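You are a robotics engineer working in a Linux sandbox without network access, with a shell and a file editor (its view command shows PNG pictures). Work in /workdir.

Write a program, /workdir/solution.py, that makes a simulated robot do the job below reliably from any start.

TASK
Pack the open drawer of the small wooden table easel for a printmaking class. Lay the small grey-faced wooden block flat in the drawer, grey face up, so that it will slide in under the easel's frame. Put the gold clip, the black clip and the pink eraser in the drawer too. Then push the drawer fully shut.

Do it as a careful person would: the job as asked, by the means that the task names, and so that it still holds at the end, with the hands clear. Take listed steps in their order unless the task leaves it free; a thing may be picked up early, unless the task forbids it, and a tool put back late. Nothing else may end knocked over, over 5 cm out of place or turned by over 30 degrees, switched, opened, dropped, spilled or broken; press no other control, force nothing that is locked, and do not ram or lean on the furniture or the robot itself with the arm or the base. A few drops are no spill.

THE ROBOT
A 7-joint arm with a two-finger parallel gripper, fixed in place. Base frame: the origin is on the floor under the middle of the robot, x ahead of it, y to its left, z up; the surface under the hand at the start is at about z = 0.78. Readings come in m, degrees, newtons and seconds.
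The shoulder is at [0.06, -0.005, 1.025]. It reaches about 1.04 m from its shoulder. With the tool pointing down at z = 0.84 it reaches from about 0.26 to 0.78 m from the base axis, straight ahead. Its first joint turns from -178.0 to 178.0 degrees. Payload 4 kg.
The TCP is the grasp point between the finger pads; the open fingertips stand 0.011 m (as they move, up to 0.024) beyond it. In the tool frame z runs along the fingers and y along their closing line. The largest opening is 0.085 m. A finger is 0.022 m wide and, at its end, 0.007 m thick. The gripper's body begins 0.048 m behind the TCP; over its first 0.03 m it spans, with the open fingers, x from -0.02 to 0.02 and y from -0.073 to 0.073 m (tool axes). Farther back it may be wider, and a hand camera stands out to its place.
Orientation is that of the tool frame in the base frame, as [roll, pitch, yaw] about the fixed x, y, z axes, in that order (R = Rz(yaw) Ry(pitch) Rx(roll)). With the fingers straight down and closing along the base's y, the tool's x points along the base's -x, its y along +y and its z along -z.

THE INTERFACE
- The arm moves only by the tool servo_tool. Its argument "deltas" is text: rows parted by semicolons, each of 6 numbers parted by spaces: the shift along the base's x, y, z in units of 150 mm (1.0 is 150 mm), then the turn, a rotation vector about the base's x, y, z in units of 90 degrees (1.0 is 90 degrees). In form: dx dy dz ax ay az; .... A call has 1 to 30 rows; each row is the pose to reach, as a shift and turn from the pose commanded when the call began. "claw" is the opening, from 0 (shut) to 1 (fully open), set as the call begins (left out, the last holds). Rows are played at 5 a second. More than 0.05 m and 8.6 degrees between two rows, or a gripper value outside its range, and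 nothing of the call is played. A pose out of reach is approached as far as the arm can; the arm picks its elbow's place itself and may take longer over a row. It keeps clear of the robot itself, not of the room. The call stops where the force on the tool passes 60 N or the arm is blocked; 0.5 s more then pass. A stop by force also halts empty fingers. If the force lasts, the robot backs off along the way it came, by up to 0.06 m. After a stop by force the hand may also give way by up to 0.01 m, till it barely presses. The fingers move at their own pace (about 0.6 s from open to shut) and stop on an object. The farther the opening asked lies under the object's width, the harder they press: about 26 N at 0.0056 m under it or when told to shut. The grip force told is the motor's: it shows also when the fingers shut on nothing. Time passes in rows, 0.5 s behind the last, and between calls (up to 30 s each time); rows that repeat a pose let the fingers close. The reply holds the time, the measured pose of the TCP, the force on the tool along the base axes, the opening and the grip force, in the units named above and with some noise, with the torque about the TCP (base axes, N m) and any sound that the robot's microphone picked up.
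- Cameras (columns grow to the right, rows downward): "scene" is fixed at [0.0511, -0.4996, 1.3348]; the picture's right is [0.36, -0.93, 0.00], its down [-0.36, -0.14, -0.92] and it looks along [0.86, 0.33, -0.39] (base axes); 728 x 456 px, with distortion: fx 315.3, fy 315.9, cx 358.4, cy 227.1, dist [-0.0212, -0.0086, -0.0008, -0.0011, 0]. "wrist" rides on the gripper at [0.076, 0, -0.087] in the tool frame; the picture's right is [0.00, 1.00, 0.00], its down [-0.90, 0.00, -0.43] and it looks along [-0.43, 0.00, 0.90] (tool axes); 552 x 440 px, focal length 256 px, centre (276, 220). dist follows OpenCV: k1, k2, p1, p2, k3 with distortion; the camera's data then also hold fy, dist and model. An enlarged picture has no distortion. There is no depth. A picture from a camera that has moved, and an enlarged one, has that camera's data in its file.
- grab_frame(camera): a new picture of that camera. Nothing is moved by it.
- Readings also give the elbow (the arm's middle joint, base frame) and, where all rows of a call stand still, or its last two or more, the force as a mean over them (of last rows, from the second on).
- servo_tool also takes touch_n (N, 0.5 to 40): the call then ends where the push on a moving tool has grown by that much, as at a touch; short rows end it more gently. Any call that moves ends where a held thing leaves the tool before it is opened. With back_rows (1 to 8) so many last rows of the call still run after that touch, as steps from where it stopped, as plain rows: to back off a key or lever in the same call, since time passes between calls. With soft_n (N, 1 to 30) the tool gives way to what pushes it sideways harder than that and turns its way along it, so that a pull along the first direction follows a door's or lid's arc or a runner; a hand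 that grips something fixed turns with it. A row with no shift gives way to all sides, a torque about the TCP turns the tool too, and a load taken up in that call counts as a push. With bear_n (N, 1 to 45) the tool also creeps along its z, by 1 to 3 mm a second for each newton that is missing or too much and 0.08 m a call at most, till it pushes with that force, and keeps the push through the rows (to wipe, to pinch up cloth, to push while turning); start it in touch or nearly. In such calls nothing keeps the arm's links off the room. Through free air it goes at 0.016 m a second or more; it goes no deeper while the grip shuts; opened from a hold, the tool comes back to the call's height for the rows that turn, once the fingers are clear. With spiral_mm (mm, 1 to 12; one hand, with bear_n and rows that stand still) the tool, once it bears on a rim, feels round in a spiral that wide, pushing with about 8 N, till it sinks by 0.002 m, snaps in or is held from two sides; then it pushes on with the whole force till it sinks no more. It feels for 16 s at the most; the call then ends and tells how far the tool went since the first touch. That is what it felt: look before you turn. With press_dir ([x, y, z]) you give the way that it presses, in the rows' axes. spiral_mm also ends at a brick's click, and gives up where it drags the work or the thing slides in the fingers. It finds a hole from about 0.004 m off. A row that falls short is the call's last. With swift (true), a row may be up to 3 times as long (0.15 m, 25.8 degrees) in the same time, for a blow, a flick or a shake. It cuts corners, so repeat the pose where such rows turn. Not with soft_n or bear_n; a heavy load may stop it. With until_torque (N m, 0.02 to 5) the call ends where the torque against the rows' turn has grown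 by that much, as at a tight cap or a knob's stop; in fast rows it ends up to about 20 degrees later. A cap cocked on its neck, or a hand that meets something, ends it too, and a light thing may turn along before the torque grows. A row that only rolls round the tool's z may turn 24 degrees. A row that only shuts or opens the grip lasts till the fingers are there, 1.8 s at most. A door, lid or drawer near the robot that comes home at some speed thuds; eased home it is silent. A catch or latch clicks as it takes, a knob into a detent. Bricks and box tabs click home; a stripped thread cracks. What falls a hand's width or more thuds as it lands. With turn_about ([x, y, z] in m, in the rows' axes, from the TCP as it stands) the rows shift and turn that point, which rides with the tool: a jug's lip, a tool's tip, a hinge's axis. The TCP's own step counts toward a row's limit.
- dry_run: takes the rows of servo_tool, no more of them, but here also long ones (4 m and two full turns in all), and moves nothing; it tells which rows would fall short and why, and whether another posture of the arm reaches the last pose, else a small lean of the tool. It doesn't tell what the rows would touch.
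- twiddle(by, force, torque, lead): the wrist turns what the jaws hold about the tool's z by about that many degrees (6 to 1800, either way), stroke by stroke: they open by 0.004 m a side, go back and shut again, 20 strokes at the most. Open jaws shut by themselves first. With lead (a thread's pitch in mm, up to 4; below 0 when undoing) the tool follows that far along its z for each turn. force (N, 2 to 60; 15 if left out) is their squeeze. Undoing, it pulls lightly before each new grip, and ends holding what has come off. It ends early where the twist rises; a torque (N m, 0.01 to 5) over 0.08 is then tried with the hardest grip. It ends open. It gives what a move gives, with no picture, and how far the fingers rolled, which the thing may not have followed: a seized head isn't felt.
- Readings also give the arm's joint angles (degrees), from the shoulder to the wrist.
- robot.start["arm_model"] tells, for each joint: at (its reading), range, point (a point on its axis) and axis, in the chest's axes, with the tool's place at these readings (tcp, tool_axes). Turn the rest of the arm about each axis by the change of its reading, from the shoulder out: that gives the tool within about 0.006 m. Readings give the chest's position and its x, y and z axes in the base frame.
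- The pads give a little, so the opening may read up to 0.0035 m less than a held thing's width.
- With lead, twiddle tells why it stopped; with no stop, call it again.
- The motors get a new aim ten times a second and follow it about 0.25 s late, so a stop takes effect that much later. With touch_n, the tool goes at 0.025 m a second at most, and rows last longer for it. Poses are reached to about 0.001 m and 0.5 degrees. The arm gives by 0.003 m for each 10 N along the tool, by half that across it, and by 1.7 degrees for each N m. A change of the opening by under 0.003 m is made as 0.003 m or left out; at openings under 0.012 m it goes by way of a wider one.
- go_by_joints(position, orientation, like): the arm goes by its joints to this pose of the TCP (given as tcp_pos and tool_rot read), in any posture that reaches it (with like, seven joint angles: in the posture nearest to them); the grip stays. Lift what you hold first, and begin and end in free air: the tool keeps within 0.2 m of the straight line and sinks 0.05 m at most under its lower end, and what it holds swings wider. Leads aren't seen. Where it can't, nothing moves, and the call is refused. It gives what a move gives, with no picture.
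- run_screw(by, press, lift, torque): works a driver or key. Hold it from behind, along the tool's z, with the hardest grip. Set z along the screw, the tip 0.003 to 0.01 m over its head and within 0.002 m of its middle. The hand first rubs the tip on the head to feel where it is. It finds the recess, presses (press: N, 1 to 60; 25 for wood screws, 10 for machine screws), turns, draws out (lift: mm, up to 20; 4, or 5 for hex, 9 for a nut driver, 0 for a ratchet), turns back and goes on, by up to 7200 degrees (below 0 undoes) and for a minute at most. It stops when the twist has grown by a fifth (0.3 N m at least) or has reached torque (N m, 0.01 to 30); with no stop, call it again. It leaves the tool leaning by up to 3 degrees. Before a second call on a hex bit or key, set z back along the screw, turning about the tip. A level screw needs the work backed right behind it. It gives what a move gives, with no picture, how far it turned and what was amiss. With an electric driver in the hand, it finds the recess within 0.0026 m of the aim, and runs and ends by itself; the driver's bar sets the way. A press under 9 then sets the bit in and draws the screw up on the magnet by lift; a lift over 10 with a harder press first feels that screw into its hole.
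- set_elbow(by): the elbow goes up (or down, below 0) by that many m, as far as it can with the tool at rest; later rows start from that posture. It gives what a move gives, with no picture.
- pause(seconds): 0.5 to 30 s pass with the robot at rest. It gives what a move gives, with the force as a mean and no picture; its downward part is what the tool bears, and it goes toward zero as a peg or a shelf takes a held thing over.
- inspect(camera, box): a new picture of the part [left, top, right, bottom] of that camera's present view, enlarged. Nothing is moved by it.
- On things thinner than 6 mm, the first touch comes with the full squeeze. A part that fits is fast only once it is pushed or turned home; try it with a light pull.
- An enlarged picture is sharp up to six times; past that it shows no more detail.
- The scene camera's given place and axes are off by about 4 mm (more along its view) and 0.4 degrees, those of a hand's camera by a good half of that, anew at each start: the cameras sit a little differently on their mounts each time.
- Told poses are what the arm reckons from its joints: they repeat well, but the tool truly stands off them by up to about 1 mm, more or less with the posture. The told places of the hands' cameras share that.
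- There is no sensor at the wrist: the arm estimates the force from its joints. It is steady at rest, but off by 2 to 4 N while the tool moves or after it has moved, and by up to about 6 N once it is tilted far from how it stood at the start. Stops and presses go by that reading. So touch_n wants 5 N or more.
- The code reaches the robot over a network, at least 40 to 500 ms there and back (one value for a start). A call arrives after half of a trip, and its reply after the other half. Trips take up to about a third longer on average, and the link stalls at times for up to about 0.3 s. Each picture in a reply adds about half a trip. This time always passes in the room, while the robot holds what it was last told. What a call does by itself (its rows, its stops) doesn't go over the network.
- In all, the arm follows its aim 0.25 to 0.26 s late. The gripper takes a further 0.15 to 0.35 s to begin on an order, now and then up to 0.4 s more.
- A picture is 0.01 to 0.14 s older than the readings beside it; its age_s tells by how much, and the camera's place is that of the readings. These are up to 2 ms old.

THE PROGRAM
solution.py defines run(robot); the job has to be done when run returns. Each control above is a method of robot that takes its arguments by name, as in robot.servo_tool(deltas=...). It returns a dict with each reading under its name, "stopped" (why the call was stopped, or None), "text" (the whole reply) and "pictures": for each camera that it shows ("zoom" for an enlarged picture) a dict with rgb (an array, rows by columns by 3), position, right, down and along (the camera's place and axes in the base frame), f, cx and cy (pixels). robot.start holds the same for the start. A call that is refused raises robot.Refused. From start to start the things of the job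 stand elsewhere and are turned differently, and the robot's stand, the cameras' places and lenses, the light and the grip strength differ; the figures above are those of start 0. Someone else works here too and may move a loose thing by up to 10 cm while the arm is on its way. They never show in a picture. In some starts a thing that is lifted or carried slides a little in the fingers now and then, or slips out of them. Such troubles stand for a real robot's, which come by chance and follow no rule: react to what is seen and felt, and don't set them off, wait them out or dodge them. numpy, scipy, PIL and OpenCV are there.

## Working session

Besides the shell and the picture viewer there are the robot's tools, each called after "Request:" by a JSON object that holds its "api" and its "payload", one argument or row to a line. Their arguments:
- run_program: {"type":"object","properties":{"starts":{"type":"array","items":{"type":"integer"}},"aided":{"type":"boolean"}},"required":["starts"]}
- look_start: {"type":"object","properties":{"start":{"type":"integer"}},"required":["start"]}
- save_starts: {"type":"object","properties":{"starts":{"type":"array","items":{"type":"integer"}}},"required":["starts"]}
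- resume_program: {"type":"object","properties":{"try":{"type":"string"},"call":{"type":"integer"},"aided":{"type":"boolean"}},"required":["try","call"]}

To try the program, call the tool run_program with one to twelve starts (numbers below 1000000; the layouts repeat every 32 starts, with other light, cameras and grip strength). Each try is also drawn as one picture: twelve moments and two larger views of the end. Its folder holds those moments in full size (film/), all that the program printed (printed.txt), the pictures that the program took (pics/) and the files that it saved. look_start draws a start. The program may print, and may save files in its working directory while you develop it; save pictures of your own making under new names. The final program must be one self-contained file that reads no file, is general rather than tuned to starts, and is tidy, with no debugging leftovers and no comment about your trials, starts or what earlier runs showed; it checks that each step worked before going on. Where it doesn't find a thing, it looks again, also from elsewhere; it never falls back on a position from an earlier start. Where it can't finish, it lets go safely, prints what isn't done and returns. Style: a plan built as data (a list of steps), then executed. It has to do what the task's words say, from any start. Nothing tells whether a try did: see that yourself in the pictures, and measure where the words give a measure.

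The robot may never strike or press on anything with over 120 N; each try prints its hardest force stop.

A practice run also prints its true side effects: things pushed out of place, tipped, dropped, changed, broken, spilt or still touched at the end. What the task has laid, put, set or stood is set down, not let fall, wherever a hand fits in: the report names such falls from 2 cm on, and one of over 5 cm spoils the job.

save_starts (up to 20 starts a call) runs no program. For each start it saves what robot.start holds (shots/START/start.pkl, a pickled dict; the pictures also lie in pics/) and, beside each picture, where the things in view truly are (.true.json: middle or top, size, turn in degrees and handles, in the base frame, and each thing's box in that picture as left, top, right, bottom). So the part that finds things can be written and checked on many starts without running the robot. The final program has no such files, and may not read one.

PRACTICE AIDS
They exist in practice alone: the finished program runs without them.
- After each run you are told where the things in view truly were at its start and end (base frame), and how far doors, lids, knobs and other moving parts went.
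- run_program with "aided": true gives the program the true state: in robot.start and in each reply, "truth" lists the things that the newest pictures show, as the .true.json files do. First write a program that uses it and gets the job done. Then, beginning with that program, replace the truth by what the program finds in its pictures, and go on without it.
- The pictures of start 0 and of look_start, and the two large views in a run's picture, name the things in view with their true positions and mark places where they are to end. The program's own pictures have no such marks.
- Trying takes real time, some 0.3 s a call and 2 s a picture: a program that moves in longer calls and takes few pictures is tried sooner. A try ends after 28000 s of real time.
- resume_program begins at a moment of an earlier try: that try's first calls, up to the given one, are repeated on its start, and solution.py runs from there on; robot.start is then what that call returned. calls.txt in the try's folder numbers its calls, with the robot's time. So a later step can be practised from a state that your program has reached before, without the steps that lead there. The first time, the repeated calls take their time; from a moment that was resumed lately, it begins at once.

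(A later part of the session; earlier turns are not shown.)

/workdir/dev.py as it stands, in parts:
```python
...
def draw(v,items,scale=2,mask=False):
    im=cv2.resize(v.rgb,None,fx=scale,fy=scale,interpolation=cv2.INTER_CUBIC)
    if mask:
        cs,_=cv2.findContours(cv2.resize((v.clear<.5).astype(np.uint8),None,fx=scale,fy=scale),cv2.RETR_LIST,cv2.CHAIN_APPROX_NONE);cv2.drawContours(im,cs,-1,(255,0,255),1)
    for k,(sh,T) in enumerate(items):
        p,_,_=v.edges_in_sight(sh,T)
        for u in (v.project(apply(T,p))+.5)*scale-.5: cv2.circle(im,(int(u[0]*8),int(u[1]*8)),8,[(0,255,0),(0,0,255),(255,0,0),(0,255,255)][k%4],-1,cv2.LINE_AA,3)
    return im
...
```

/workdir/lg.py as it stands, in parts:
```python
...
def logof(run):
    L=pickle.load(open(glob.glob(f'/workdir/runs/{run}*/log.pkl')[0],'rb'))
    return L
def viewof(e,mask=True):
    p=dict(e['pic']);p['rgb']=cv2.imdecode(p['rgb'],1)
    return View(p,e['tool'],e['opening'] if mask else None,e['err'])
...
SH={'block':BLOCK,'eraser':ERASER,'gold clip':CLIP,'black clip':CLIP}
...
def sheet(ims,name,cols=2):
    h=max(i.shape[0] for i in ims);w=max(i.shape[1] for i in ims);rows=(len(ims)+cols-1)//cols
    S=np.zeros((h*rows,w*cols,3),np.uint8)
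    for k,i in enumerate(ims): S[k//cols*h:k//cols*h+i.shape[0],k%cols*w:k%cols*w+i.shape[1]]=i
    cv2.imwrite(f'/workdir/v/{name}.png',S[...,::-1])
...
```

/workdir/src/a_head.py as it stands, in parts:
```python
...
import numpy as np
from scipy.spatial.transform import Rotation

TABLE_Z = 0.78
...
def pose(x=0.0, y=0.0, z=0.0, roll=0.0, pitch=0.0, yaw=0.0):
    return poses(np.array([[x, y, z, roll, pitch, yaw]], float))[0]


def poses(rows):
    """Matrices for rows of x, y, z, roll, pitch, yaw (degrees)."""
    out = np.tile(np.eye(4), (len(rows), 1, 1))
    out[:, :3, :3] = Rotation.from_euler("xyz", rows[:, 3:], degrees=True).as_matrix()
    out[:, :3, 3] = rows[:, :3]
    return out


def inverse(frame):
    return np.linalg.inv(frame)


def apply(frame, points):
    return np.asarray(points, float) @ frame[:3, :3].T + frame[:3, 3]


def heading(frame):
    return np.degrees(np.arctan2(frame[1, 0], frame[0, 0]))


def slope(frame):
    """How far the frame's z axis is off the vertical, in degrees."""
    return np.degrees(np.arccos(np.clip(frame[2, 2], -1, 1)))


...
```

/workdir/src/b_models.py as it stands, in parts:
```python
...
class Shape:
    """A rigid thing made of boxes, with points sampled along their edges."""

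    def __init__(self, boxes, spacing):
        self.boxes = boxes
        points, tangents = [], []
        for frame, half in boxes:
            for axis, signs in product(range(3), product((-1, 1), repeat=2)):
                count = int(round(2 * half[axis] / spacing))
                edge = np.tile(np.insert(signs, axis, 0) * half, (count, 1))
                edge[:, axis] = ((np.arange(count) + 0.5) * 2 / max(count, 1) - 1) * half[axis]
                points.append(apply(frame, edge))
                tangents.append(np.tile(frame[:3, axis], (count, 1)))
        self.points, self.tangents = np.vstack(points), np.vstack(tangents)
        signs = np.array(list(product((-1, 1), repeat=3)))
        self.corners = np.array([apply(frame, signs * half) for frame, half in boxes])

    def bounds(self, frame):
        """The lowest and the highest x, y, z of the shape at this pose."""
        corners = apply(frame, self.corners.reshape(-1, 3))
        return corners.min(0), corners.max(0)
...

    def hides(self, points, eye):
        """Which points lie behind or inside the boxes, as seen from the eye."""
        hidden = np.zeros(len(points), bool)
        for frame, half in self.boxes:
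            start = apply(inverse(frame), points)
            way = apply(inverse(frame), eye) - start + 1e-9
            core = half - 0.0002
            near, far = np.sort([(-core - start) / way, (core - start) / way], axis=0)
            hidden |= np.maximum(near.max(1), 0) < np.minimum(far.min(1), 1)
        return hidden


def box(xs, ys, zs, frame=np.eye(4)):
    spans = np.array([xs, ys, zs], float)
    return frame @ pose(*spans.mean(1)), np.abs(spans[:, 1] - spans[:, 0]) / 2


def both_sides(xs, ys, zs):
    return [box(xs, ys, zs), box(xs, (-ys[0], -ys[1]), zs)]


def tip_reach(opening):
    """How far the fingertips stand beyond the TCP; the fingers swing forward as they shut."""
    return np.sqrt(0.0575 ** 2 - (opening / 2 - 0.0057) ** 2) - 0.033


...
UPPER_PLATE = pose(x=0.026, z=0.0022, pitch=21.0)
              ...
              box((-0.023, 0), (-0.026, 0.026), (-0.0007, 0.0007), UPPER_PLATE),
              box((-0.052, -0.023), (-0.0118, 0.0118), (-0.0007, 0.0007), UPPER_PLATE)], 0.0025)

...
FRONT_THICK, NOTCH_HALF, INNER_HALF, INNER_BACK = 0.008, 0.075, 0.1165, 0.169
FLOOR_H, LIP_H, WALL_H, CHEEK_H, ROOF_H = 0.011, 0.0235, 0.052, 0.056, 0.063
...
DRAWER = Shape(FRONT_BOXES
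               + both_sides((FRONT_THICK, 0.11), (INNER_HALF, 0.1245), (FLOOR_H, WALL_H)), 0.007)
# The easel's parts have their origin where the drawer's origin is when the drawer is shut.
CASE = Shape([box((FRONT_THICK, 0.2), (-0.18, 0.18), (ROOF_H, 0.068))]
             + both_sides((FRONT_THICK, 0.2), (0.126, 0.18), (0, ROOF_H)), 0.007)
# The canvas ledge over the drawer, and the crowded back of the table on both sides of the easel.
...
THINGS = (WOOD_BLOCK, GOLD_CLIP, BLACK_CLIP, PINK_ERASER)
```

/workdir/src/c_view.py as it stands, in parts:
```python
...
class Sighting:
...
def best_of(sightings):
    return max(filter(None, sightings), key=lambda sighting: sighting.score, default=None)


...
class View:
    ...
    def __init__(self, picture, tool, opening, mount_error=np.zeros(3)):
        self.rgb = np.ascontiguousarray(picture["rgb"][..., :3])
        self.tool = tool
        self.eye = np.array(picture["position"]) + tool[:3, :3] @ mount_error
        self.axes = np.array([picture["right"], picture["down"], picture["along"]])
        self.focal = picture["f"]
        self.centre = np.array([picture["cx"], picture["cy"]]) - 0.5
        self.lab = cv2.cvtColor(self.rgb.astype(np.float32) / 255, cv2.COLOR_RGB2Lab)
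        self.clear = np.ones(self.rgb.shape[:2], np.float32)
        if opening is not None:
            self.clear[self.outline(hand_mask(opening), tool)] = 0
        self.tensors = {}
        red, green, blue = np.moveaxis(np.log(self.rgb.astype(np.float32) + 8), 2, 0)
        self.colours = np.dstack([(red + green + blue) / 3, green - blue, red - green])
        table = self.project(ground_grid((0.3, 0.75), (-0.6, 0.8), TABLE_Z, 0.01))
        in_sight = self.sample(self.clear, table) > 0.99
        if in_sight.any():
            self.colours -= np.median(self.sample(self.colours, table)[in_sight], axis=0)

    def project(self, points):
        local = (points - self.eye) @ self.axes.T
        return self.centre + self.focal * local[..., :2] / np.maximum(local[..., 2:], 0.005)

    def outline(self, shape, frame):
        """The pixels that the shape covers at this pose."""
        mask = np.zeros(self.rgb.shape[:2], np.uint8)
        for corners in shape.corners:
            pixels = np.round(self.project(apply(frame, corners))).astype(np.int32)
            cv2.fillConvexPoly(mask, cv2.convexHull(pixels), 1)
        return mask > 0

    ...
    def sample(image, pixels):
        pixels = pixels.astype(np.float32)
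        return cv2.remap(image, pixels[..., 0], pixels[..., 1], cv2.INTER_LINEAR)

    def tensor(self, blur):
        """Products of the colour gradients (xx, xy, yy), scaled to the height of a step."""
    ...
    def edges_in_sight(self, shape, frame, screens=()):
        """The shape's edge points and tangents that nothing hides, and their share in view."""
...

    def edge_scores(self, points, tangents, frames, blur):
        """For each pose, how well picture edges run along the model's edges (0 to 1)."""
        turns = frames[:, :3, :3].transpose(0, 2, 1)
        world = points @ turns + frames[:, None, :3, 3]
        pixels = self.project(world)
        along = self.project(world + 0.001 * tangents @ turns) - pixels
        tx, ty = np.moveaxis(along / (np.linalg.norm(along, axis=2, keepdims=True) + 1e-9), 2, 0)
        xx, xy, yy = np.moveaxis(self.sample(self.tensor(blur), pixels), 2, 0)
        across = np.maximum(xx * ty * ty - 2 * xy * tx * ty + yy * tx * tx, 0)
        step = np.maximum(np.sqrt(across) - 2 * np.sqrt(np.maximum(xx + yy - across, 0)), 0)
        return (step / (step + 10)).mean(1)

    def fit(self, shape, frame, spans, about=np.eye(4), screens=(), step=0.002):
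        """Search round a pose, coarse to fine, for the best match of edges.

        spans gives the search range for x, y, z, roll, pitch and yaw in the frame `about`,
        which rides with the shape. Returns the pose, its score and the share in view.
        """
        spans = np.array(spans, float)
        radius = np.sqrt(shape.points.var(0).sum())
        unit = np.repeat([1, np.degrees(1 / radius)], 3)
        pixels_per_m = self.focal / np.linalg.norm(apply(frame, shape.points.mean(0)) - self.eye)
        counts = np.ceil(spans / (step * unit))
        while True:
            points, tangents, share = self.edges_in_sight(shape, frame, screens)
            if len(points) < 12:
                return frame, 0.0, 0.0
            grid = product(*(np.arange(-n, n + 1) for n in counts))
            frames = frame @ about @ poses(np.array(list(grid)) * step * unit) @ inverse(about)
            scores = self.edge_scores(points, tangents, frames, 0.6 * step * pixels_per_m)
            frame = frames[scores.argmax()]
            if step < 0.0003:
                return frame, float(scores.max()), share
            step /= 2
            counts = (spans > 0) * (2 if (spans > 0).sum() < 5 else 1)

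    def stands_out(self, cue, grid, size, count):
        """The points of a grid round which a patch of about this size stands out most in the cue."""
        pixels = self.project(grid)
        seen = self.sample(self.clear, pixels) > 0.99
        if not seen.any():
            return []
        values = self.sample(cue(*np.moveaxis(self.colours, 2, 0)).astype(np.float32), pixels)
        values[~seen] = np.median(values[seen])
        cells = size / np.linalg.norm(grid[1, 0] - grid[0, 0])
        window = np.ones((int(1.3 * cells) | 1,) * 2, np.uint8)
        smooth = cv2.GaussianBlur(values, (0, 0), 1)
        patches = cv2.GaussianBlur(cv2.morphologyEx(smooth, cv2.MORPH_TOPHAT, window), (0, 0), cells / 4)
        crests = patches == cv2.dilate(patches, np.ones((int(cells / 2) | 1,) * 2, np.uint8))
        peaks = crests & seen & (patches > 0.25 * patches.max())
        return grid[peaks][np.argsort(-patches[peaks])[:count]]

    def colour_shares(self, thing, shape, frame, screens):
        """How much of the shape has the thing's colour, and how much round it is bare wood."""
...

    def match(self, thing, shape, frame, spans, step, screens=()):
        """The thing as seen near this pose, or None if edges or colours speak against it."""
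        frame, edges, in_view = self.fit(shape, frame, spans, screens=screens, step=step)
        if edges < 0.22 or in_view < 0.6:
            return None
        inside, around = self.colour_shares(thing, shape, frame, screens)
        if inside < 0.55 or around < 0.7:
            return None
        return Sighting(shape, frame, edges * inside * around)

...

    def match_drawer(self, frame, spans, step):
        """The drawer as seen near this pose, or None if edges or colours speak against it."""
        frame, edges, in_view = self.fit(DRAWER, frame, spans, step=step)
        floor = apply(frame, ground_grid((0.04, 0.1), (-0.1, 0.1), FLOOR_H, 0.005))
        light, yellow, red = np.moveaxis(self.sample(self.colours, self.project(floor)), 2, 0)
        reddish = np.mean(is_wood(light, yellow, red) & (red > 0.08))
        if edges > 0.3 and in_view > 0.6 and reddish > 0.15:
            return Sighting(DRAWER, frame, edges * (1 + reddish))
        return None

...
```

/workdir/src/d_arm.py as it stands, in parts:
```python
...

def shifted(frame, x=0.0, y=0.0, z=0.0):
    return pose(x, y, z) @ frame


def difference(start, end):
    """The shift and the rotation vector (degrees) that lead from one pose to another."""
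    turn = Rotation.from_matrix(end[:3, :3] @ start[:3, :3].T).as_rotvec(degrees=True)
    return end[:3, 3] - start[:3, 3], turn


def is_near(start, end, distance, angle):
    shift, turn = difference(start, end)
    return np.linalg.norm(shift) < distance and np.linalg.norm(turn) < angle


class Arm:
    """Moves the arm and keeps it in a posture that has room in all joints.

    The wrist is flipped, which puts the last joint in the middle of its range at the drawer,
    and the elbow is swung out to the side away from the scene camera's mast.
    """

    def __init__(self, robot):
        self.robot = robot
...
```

View /workdir/v/s.png

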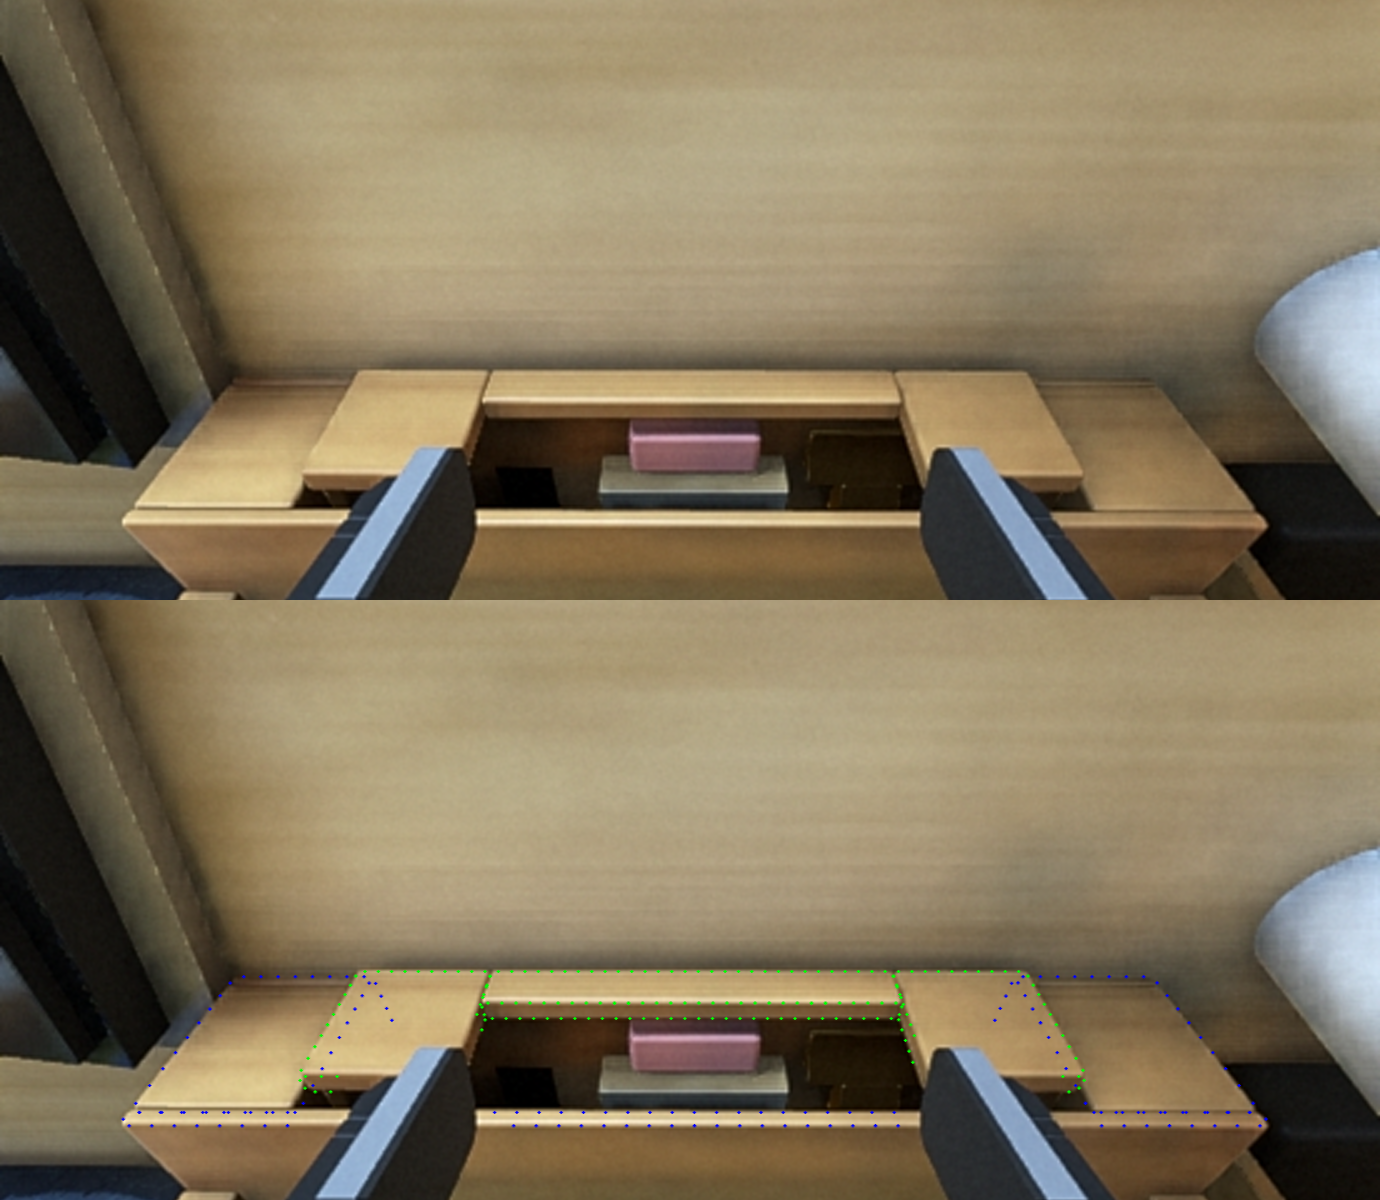

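```bash
cd /workdir && cp -r src src_v1 && python3 - <<'E'
def sub(path,*pairs):
    s=open(path).read()
    for a,b in pairs:
        assert s.count(a)==1,(path,a,s.count(a))
        s=s.replace(a,b)
    open(path,'w').write(s)
sub('src/a_head.py',("from scipy.spatial.transform","from scipy.optimize import linprog\nfrom scipy.spatial.transform"))
sub('src/b_models.py',
('''    def __init__(self, boxes, spacing):
        self.boxes = boxes
''','''    def __init__(self, boxes, spacing, period=180):
        self.boxes, self.period = boxes, period  # the period is the turn after which it looks the same
'''),
('''        self.corners = np.array([apply(frame, signs * half) for frame, half in boxes])
''','''        self.corners = np.array([apply(frame, signs * half) for frame, half in boxes])
        spread = np.array(list(product((-0.85, -0.3, 0.3, 0.85), (-0.85, 0, 0.85), (1,))))
        self.skin = np.vstack([apply(frame, spread * half) for frame, half in boxes])
        self.sole = self.points[np.abs(self.points[:, 2]) < 1e-6]
'''),
('''    def hides(self''','''    def tops(self, frame, points):
        """The height of the shape at this pose over each point, or of the table where it isn't."""
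        heights = np.full(len(points), TABLE_Z)
        for (box_frame, half), corners in zip(self.boxes, self.corners):
            top = apply(frame, corners)[:, 2].max()
            local = apply(inverse(frame @ box_frame), np.c_[points[:, :2], np.full(len(points), top)])
            over = (np.abs(local[:, :2]) < half[:2]).all(1)
            heights[over] = np.maximum(heights[over], top)
        return heights

    def rest_on(self, supports, x, y, yaw, shrink=1.0):
        """The pose that the shape takes when let down here onto the table and the supports."""
        sole = self.sole * shrink
        under = apply(pose(x, y, yaw=yaw), sole)
        heights = np.max([shape.tops(frame, under) for shape, frame in supports], axis=0, initial=TABLE_Z)
        if np.ptp(heights) < 1e-4:
            return pose(x, y, heights.max(), yaw=yaw)
        # Of all planes that clear the supports, the thing lies on the one lowest under its middle.
        plane = linprog([0, 0, 1], -np.c_[sole[:, :2], np.ones(len(sole))], -heights, bounds=(None, None)).x
        pitch, roll = np.degrees(np.arctan(plane[:2]))
        return pose(x, y, plane[2], roll, -pitch, yaw)

    def hides(self'''),
("(-0.0007, 0.0007), UPPER_PLATE)], 0.0025)","(-0.0007, 0.0007), UPPER_PLATE)], 0.0025, 360)"),
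("""CASE = Shape([box((FRONT_THICK, 0.2), (-0.18, 0.18), (ROOF_H, 0.068))]
             + both_sides((FRONT_THICK, 0.2), (0.126, 0.18), (0, ROOF_H)), 0.007)""",
"""CASE = Shape([box((0.0097, 0.2), (-0.18, 0.18), (ROOF_H, 0.068))]
             + both_sides((0.0097, 0.2), (0.126, 0.18), (0, ROOF_H)), 0.007)"""),
("# The easel's parts have","""DRAWER_FLOOR = Shape([box((FRONT_THICK, INNER_BACK), (-INNER_HALF, INNER_HALF), (0, FLOOR_H))], 1.0)
# The easel's parts have"""),
)
s=open('src/c_view.py').read()
a=s.index("    def edge_scores");b=s.index("    def stands_out")
s=s[:a]+'''    def edge_scores(self, points, tangents, frames, blur):
        """How well picture edges run along each model point (0 to 1), and its pixels per mm."""
        turns = frames[:, :3, :3].transpose(0, 2, 1)
        world = points @ turns + frames[:, None, :3, 3]
        pixels = self.project(world)
        along = self.project(world + 0.001 * tangents @ turns) - pixels
        length = np.linalg.norm(along, axis=2) + 1e-9
        tx, ty = np.moveaxis(along, 2, 0) / length
        xx, xy, yy = np.moveaxis(self.sample(self.tensor(blur), pixels), 2, 0)
        across = np.maximum(xx * ty * ty - 2 * xy * tx * ty + yy * tx * tx, 0)
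        step = np.maximum(np.sqrt(across) - 2 * np.sqrt(np.maximum(xx + yy - across, 0)), 0)
        return step / (step + 10), length

    def colour_scores(self, thing, shape, frames):
        """For each pose, how much of the shape's top has the thing's colour (0.3 to 1.3)."""
        if thing not in self.likeness:
            fits = thing.colour_fits(*np.moveaxis(self.colours, 2, 0))
            self.likeness[thing] = cv2.GaussianBlur(np.where(self.clear, fits, 0.5).astype(np.float32), (0, 0), 2)
        skin = shape.skin @ frames[:, :3, :3].transpose(0, 2, 1) + frames[:, None, :3, 3]
        return 0.3 + self.sample(self.likeness[thing], self.project(skin)).mean(1)

    def fit(self, shape, frame, spans, step=0.002, screens=(), thing=None, about=np.eye(4)):
        """Search round a pose, coarse to fine, for the best match of edges and the thing's colour.

        spans gives the search range for x, y, z, roll, pitch and yaw in the frame `about`,
        which rides with the shape. Returns the pose, the score of its edges and the share in view.
        """
        spans = np.array(spans, float)
        radius = np.sqrt(shape.points.var(0).sum())
        unit = np.repeat([1, np.degrees(1 / radius)], 3)
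        pixels_per_m = self.focal / np.linalg.norm(apply(frame, shape.points.mean(0)) - self.eye)
        counts = np.ceil(spans / (step * unit))
        while True:
            points, tangents, share = self.edges_in_sight(shape, frame, screens)
            if len(points) < 12:
                return frame, 0.0, 0.0
            grid = product(*(np.arange(-n, n + 1) for n in counts))
            frames = frame @ about @ poses(np.array(list(grid)) * step * unit) @ inverse(about)
            scores = self.edge_scores(points, tangents, frames, 0.6 * step * pixels_per_m)[0].mean(1)
            coarse = thing is not None and step > 0.0015
            best = np.argmax(scores * self.colour_scores(thing, shape, frames) ** 2 if coarse else scores)
            frame = frames[best]
            if step < 0.0003:
                return frame, float(scores[best]), share
            step /= 2
            counts = (spans > 0) * (2 if (spans > 0).sum() < 5 else 1)

    def evidence(self, thing, shape, frame):
        """How much of the picture the thing explains at this pose; compares poses of unlike outline."""
        points, tangents, _ = self.edges_in_sight(shape, frame)
        if len(points) < 12:
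            return 0.0
        scores, lengths = self.edge_scores(points, tangents, frame[None], 1)
        return max(((scores - 0.1) * lengths).sum(), 0.0) * self.colour_scores(thing, shape, frame[None])[0]

    def follow(self, thing, shape, expected, pads):
        """The pose of a held thing, which may have slid or turned between the pads."""
        def fitted(turn, spans, step):
            guess = pads @ pose(pitch=turn) @ inverse(pads) @ expected
            frame = self.fit(shape, guess, spans, step, thing=thing, about=inverse(guess) @ pads)[0]
            return Sighting(shape, frame, self.evidence(thing, shape, frame))

        still = fitted(0, (0.001, 0.001, 0.001, 0, 1, 0), 0.0005)
        moved = best_of(fitted(turn, (0.018, 0, 0.015, 0, 4, 0), 0.003) for turn in range(-40, 41, 8))
        return moved.frame if moved.score > 1.25 * still.score else expected

'''+s[b:]
s=s.replace("        self.tensors = {}\n","        self.tensors, self.likeness = {}, {}\n")
a=s.index("    def match(self");b=s.index("    def match_drawer")
s=s[:a]+'''    def match(self, thing, shape, frame, spans, screens):
        """The thing as seen near this pose, or None if edges or colours speak against it."""
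        frame, edges, in_view = self.fit(shape, frame, spans, 0.004, screens, thing)
        if edges < 0.22 or in_view < 0.6:
            return None
        inside, around = self.colour_shares(thing, shape, frame, screens)
        if inside < 0.5 or around < 0.5:
            return None
        return Sighting(shape, frame, edges * inside * around)

    def find(self, thing, grid, screens=(), supports=()):
        """The best sighting of the thing over the grid, lying flat or leaning on a support, or None."""
        flat, leaning = [], []
        for point, shape in product(self.stands_out(thing.cue, grid, thing.size, 4), thing.shapes):
            levels = set()
            for shift, yaw in product(np.arange(-3, 4) * 0.008, range(0, shape.period, 30)):
                guess = shape.rest_on(supports, point[0] + shift, point[1], yaw)
                if slope(guess) < 2:
                    levels.add(round(guess[2, 3], 3))
                elif slope(guess) < 50 and self.colour_scores(thing, shape, guess[None])[0] > 0.7:
                    leaning.append(self.match(thing, shape, guess, (0.007, 0.007, 0, 0, 0, 15), screens))
            for level, yaw in product(levels, range(0, shape.period, 90)):
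                x, y, _ = point + (self.eye - point) * (level + 0.012 - point[2]) / (self.eye - point)[2]
                seen = self.match(thing, shape, pose(x, y, level, yaw=yaw), (0.016, 0.016, 0, 0, 0, 45), screens)
                if seen and is_near(shape.rest_on(supports, *seen.frame[:2, 3], heading(seen.frame), 0.85),
                                    seen.frame, 0.002, 2):
                    flat.append(seen)
        tilted = best_of(leaning)
        if tilted:
            tilted.frame = self.fit(tilted.shape, tilted.frame, (0.001,) * 3 + (1,) * 3, 0.0015, screens)[0]
            tilted.score *= 0.95
        return best_of(flat + [tilted])

'''+s[b:]
s=s.replace("self.fit(DRAWER, frame, spans, step=step)","self.fit(DRAWER, frame, spans, step)")
open('src/c_view.py','w').write(s)
s=open('src/d_arm.py').read()
a=s.index("def shifted");b=s.index("class Arm")
open('src/a_head.py','a').write("\n\n"+s[a:b].rstrip()+"\n\n")
open('src/d_arm.py','w').write(s[:a]+s[b:])
s=open('src/a_head.py').read().replace("180.0\n\n\n\ndef shifted","180.0\n\n\ndef shifted");open('src/a_head.py','w').write(s)
sub('src/b_models.py',("""        heights = np.max([shape.tops(frame, under) for shape, frame in supports], axis=0, initial=TABLE_Z)
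""","""        heights = np.full(len(under), TABLE_Z)
        for shape, frame in supports:
            heights = np.maximum(heights, shape.tops(frame, under))
"""))
E
cat > th.py <<'E'
from lg import *
import time
TH={t.name:t for t in THINGS};rng=np.random.default_rng(0)
for run in sys.argv[1:]:
    L=logof(run)
    for k,e in enumerate(L):
        if e['who']!='measure_hold': continue
        v=viewof(e);n,H,w=e['hold'];th=TH[n];pads=e['tool']@pose(z=tip_reach(w)-.008);X=e['tool']@H;o=e['fresh'].get(n)
        out=[];t0=time.time()
        for j in range(4):
            P=pose() if j==0 else pose(rng.uniform(-.01,.01),0,rng.uniform(-.008,.008),pitch=rng.uniform(-20,20))
            f=v.follow(th,SH[n],pads@P@inverse(pads)@X,pads);sh,tu=difference(X,f);out.append('%4.1f/%4.1f'%(1000*np.linalg.norm(sh),np.linalg.norm(tu)))
        print(run,k,n[:6],out,o and o['tilt'],'%.1fs'%((time.time()-t0)/4))
E
python3 th.py 010_start0 010_start1 010_start2
```

```text
010_start0 6 block [' 0.0/ 0.0', ' 1.7/ 0.3', ' 1.5/ 0.2', ' 5.0/ 1.7'] 0 0.3s
010_start0 7 block [' 0.0/ 0.0', ' 0.2/ 0.2', '20.8/14.3', ' 0.1/ 0.0'] 0 0.3s
010_start0 11 gold c [' 0.0/ 0.0', ' 3.1/ 2.3', '25.2/16.6', ' 2.1/ 7.1'] 0 0.2s
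010_start0 12 gold c [' 0.0/ 0.0', ' 1.3/ 1.9', ' 1.4/ 1.9', ' 1.4/ 2.1'] 1 0.2s
010_start0 19 black  [' 9.3/ 9.2', '13.2/ 8.6', '11.1/ 9.2', ' 3.3/ 4.3'] 0 0.2s
010_start0 20 black  ['14.4/11.3', '10.3/11.0', '22.9/40.6', '19.1/10.9'] 3 0.2s
010_start0 24 eraser ['22.5/54.7', '14.5/34.8', '23.1/54.2', '16.2/30.3'] 0 0.1s
010_start0 25 eraser ['17.9/32.5', '13.1/32.6', '23.5/33.2', '22.0/33.2'] 3 0.1s
010_start1 10 block [' 0.0/ 0.0', ' 2.3/ 0.2', ' 2.3/ 0.4', ' 2.5/ 0.4'] 0 0.3s
010_start1 11 block [' 0.0/ 0.0', ' 3.6/ 2.2', ' 2.7/ 2.6', ' 3.0/ 2.3'] 0 0.2s
010_start1 17 gold c [' 0.0/ 0.0', '28.9/24.7', '10.2/18.3', ' 2.2/ 1.5'] 0 0.2s
010_start1 18 gold c [' 0.0/ 0.0', ' 1.0/ 1.5', '23.6/30.4', ' 0.4/ 0.3'] 2 0.2s
010_start1 22 black  ['19.7/37.4', '26.2/37.3', '14.7/ 8.3', '21.8/37.4'] 0 0.2s
010_start1 23 black  ['21.6/39.7', '16.7/10.1', '21.5/39.8', ' 6.9/ 9.0'] 3 0.2s
010_start1 27 eraser ['20.3/52.3', '21.0/52.9', '18.9/36.1', '21.5/53.8'] 0 0.1s
010_start1 28 eraser ['15.1/32.9', '17.7/32.9', '20.4/56.4', '18.2/26.8'] 3 0.1s
010_start2 6 block [' 0.0/ 0.0', ' 2.7/ 0.3', ' 2.7/ 0.3', ' 5.0/ 0.3'] 0 0.3s
010_start2 10 block [' 0.0/ 0.0', ' 2.1/ 2.3', ' 2.1/ 2.1', ' 2.1/ 2.2'] 2 0.2s
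010_start2 11 block ['15.0/13.3', ' 3.1/ 2.7', '14.8/13.3', '15.3/13.3'] 0 0.2s
010_start2 18 gold c [' 0.0/ 0.0', ' 2.4/ 1.8', ' 5.1/ 9.7', ' 4.4/ 9.6'] 0 0.2s
010_start2 19 gold c [' 0.0/ 0.0', ' 1.4/ 1.1', ' 0.9/ 1.2', ' 6.1/ 2.5'] 2 0.2s
010_start2 23 black  ['10.4/ 8.6', ' 8.3/ 6.5', ' 6.8/ 6.6', ' 6.3/ 6.7'] 0 0.2s
010_start2 24 black  ['12.7/10.6', ' 9.9/ 8.8', '23.3/40.0', '14.2/10.6'] 3 0.2s
010_start2 28 eraser ['21.2/54.2', '20.2/36.0', '17.5/55.6', '22.2/53.7'] 0 0.1s
010_start2 29 eraser ['17.9/32.1', '16.1/26.9', '25.0/56.9', '12.6/27.8'] 2 0.1s
```

```bash
cd /workdir && cat > t9.py <<'E'
from lg import *
TH={t.name:t for t in THINGS}
ims=[]
for r,k in (('010_start0',19),('010_start0',24),('010_start1',28),('010_start2',11)):
    e=logof(r)[k];v=viewof(e);n,H,w=e['hold'];X=e['tool']@H;pads=e['tool']@pose(z=tip_reach(w)-.008)
    f=v.follow(TH[n],SH[n],X,pads);print(v.evidence(TH[n],SH[n],X),v.evidence(TH[n],SH[n],f))
    ims+=[draw(v,it,2,m)[300:720,280:830] for it,m in (([],False),([(SH[n],X)],True),([(SH[n],f)],False))]
sheet(ims,'s',3)
E
python3 t9.py
```

```text
34.925688733050805 75.8377202397144
40.52973353561695 94.25134074654842
66.67780128622603 98.18041356141025
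90.11447581885882 120.12424838752436
```

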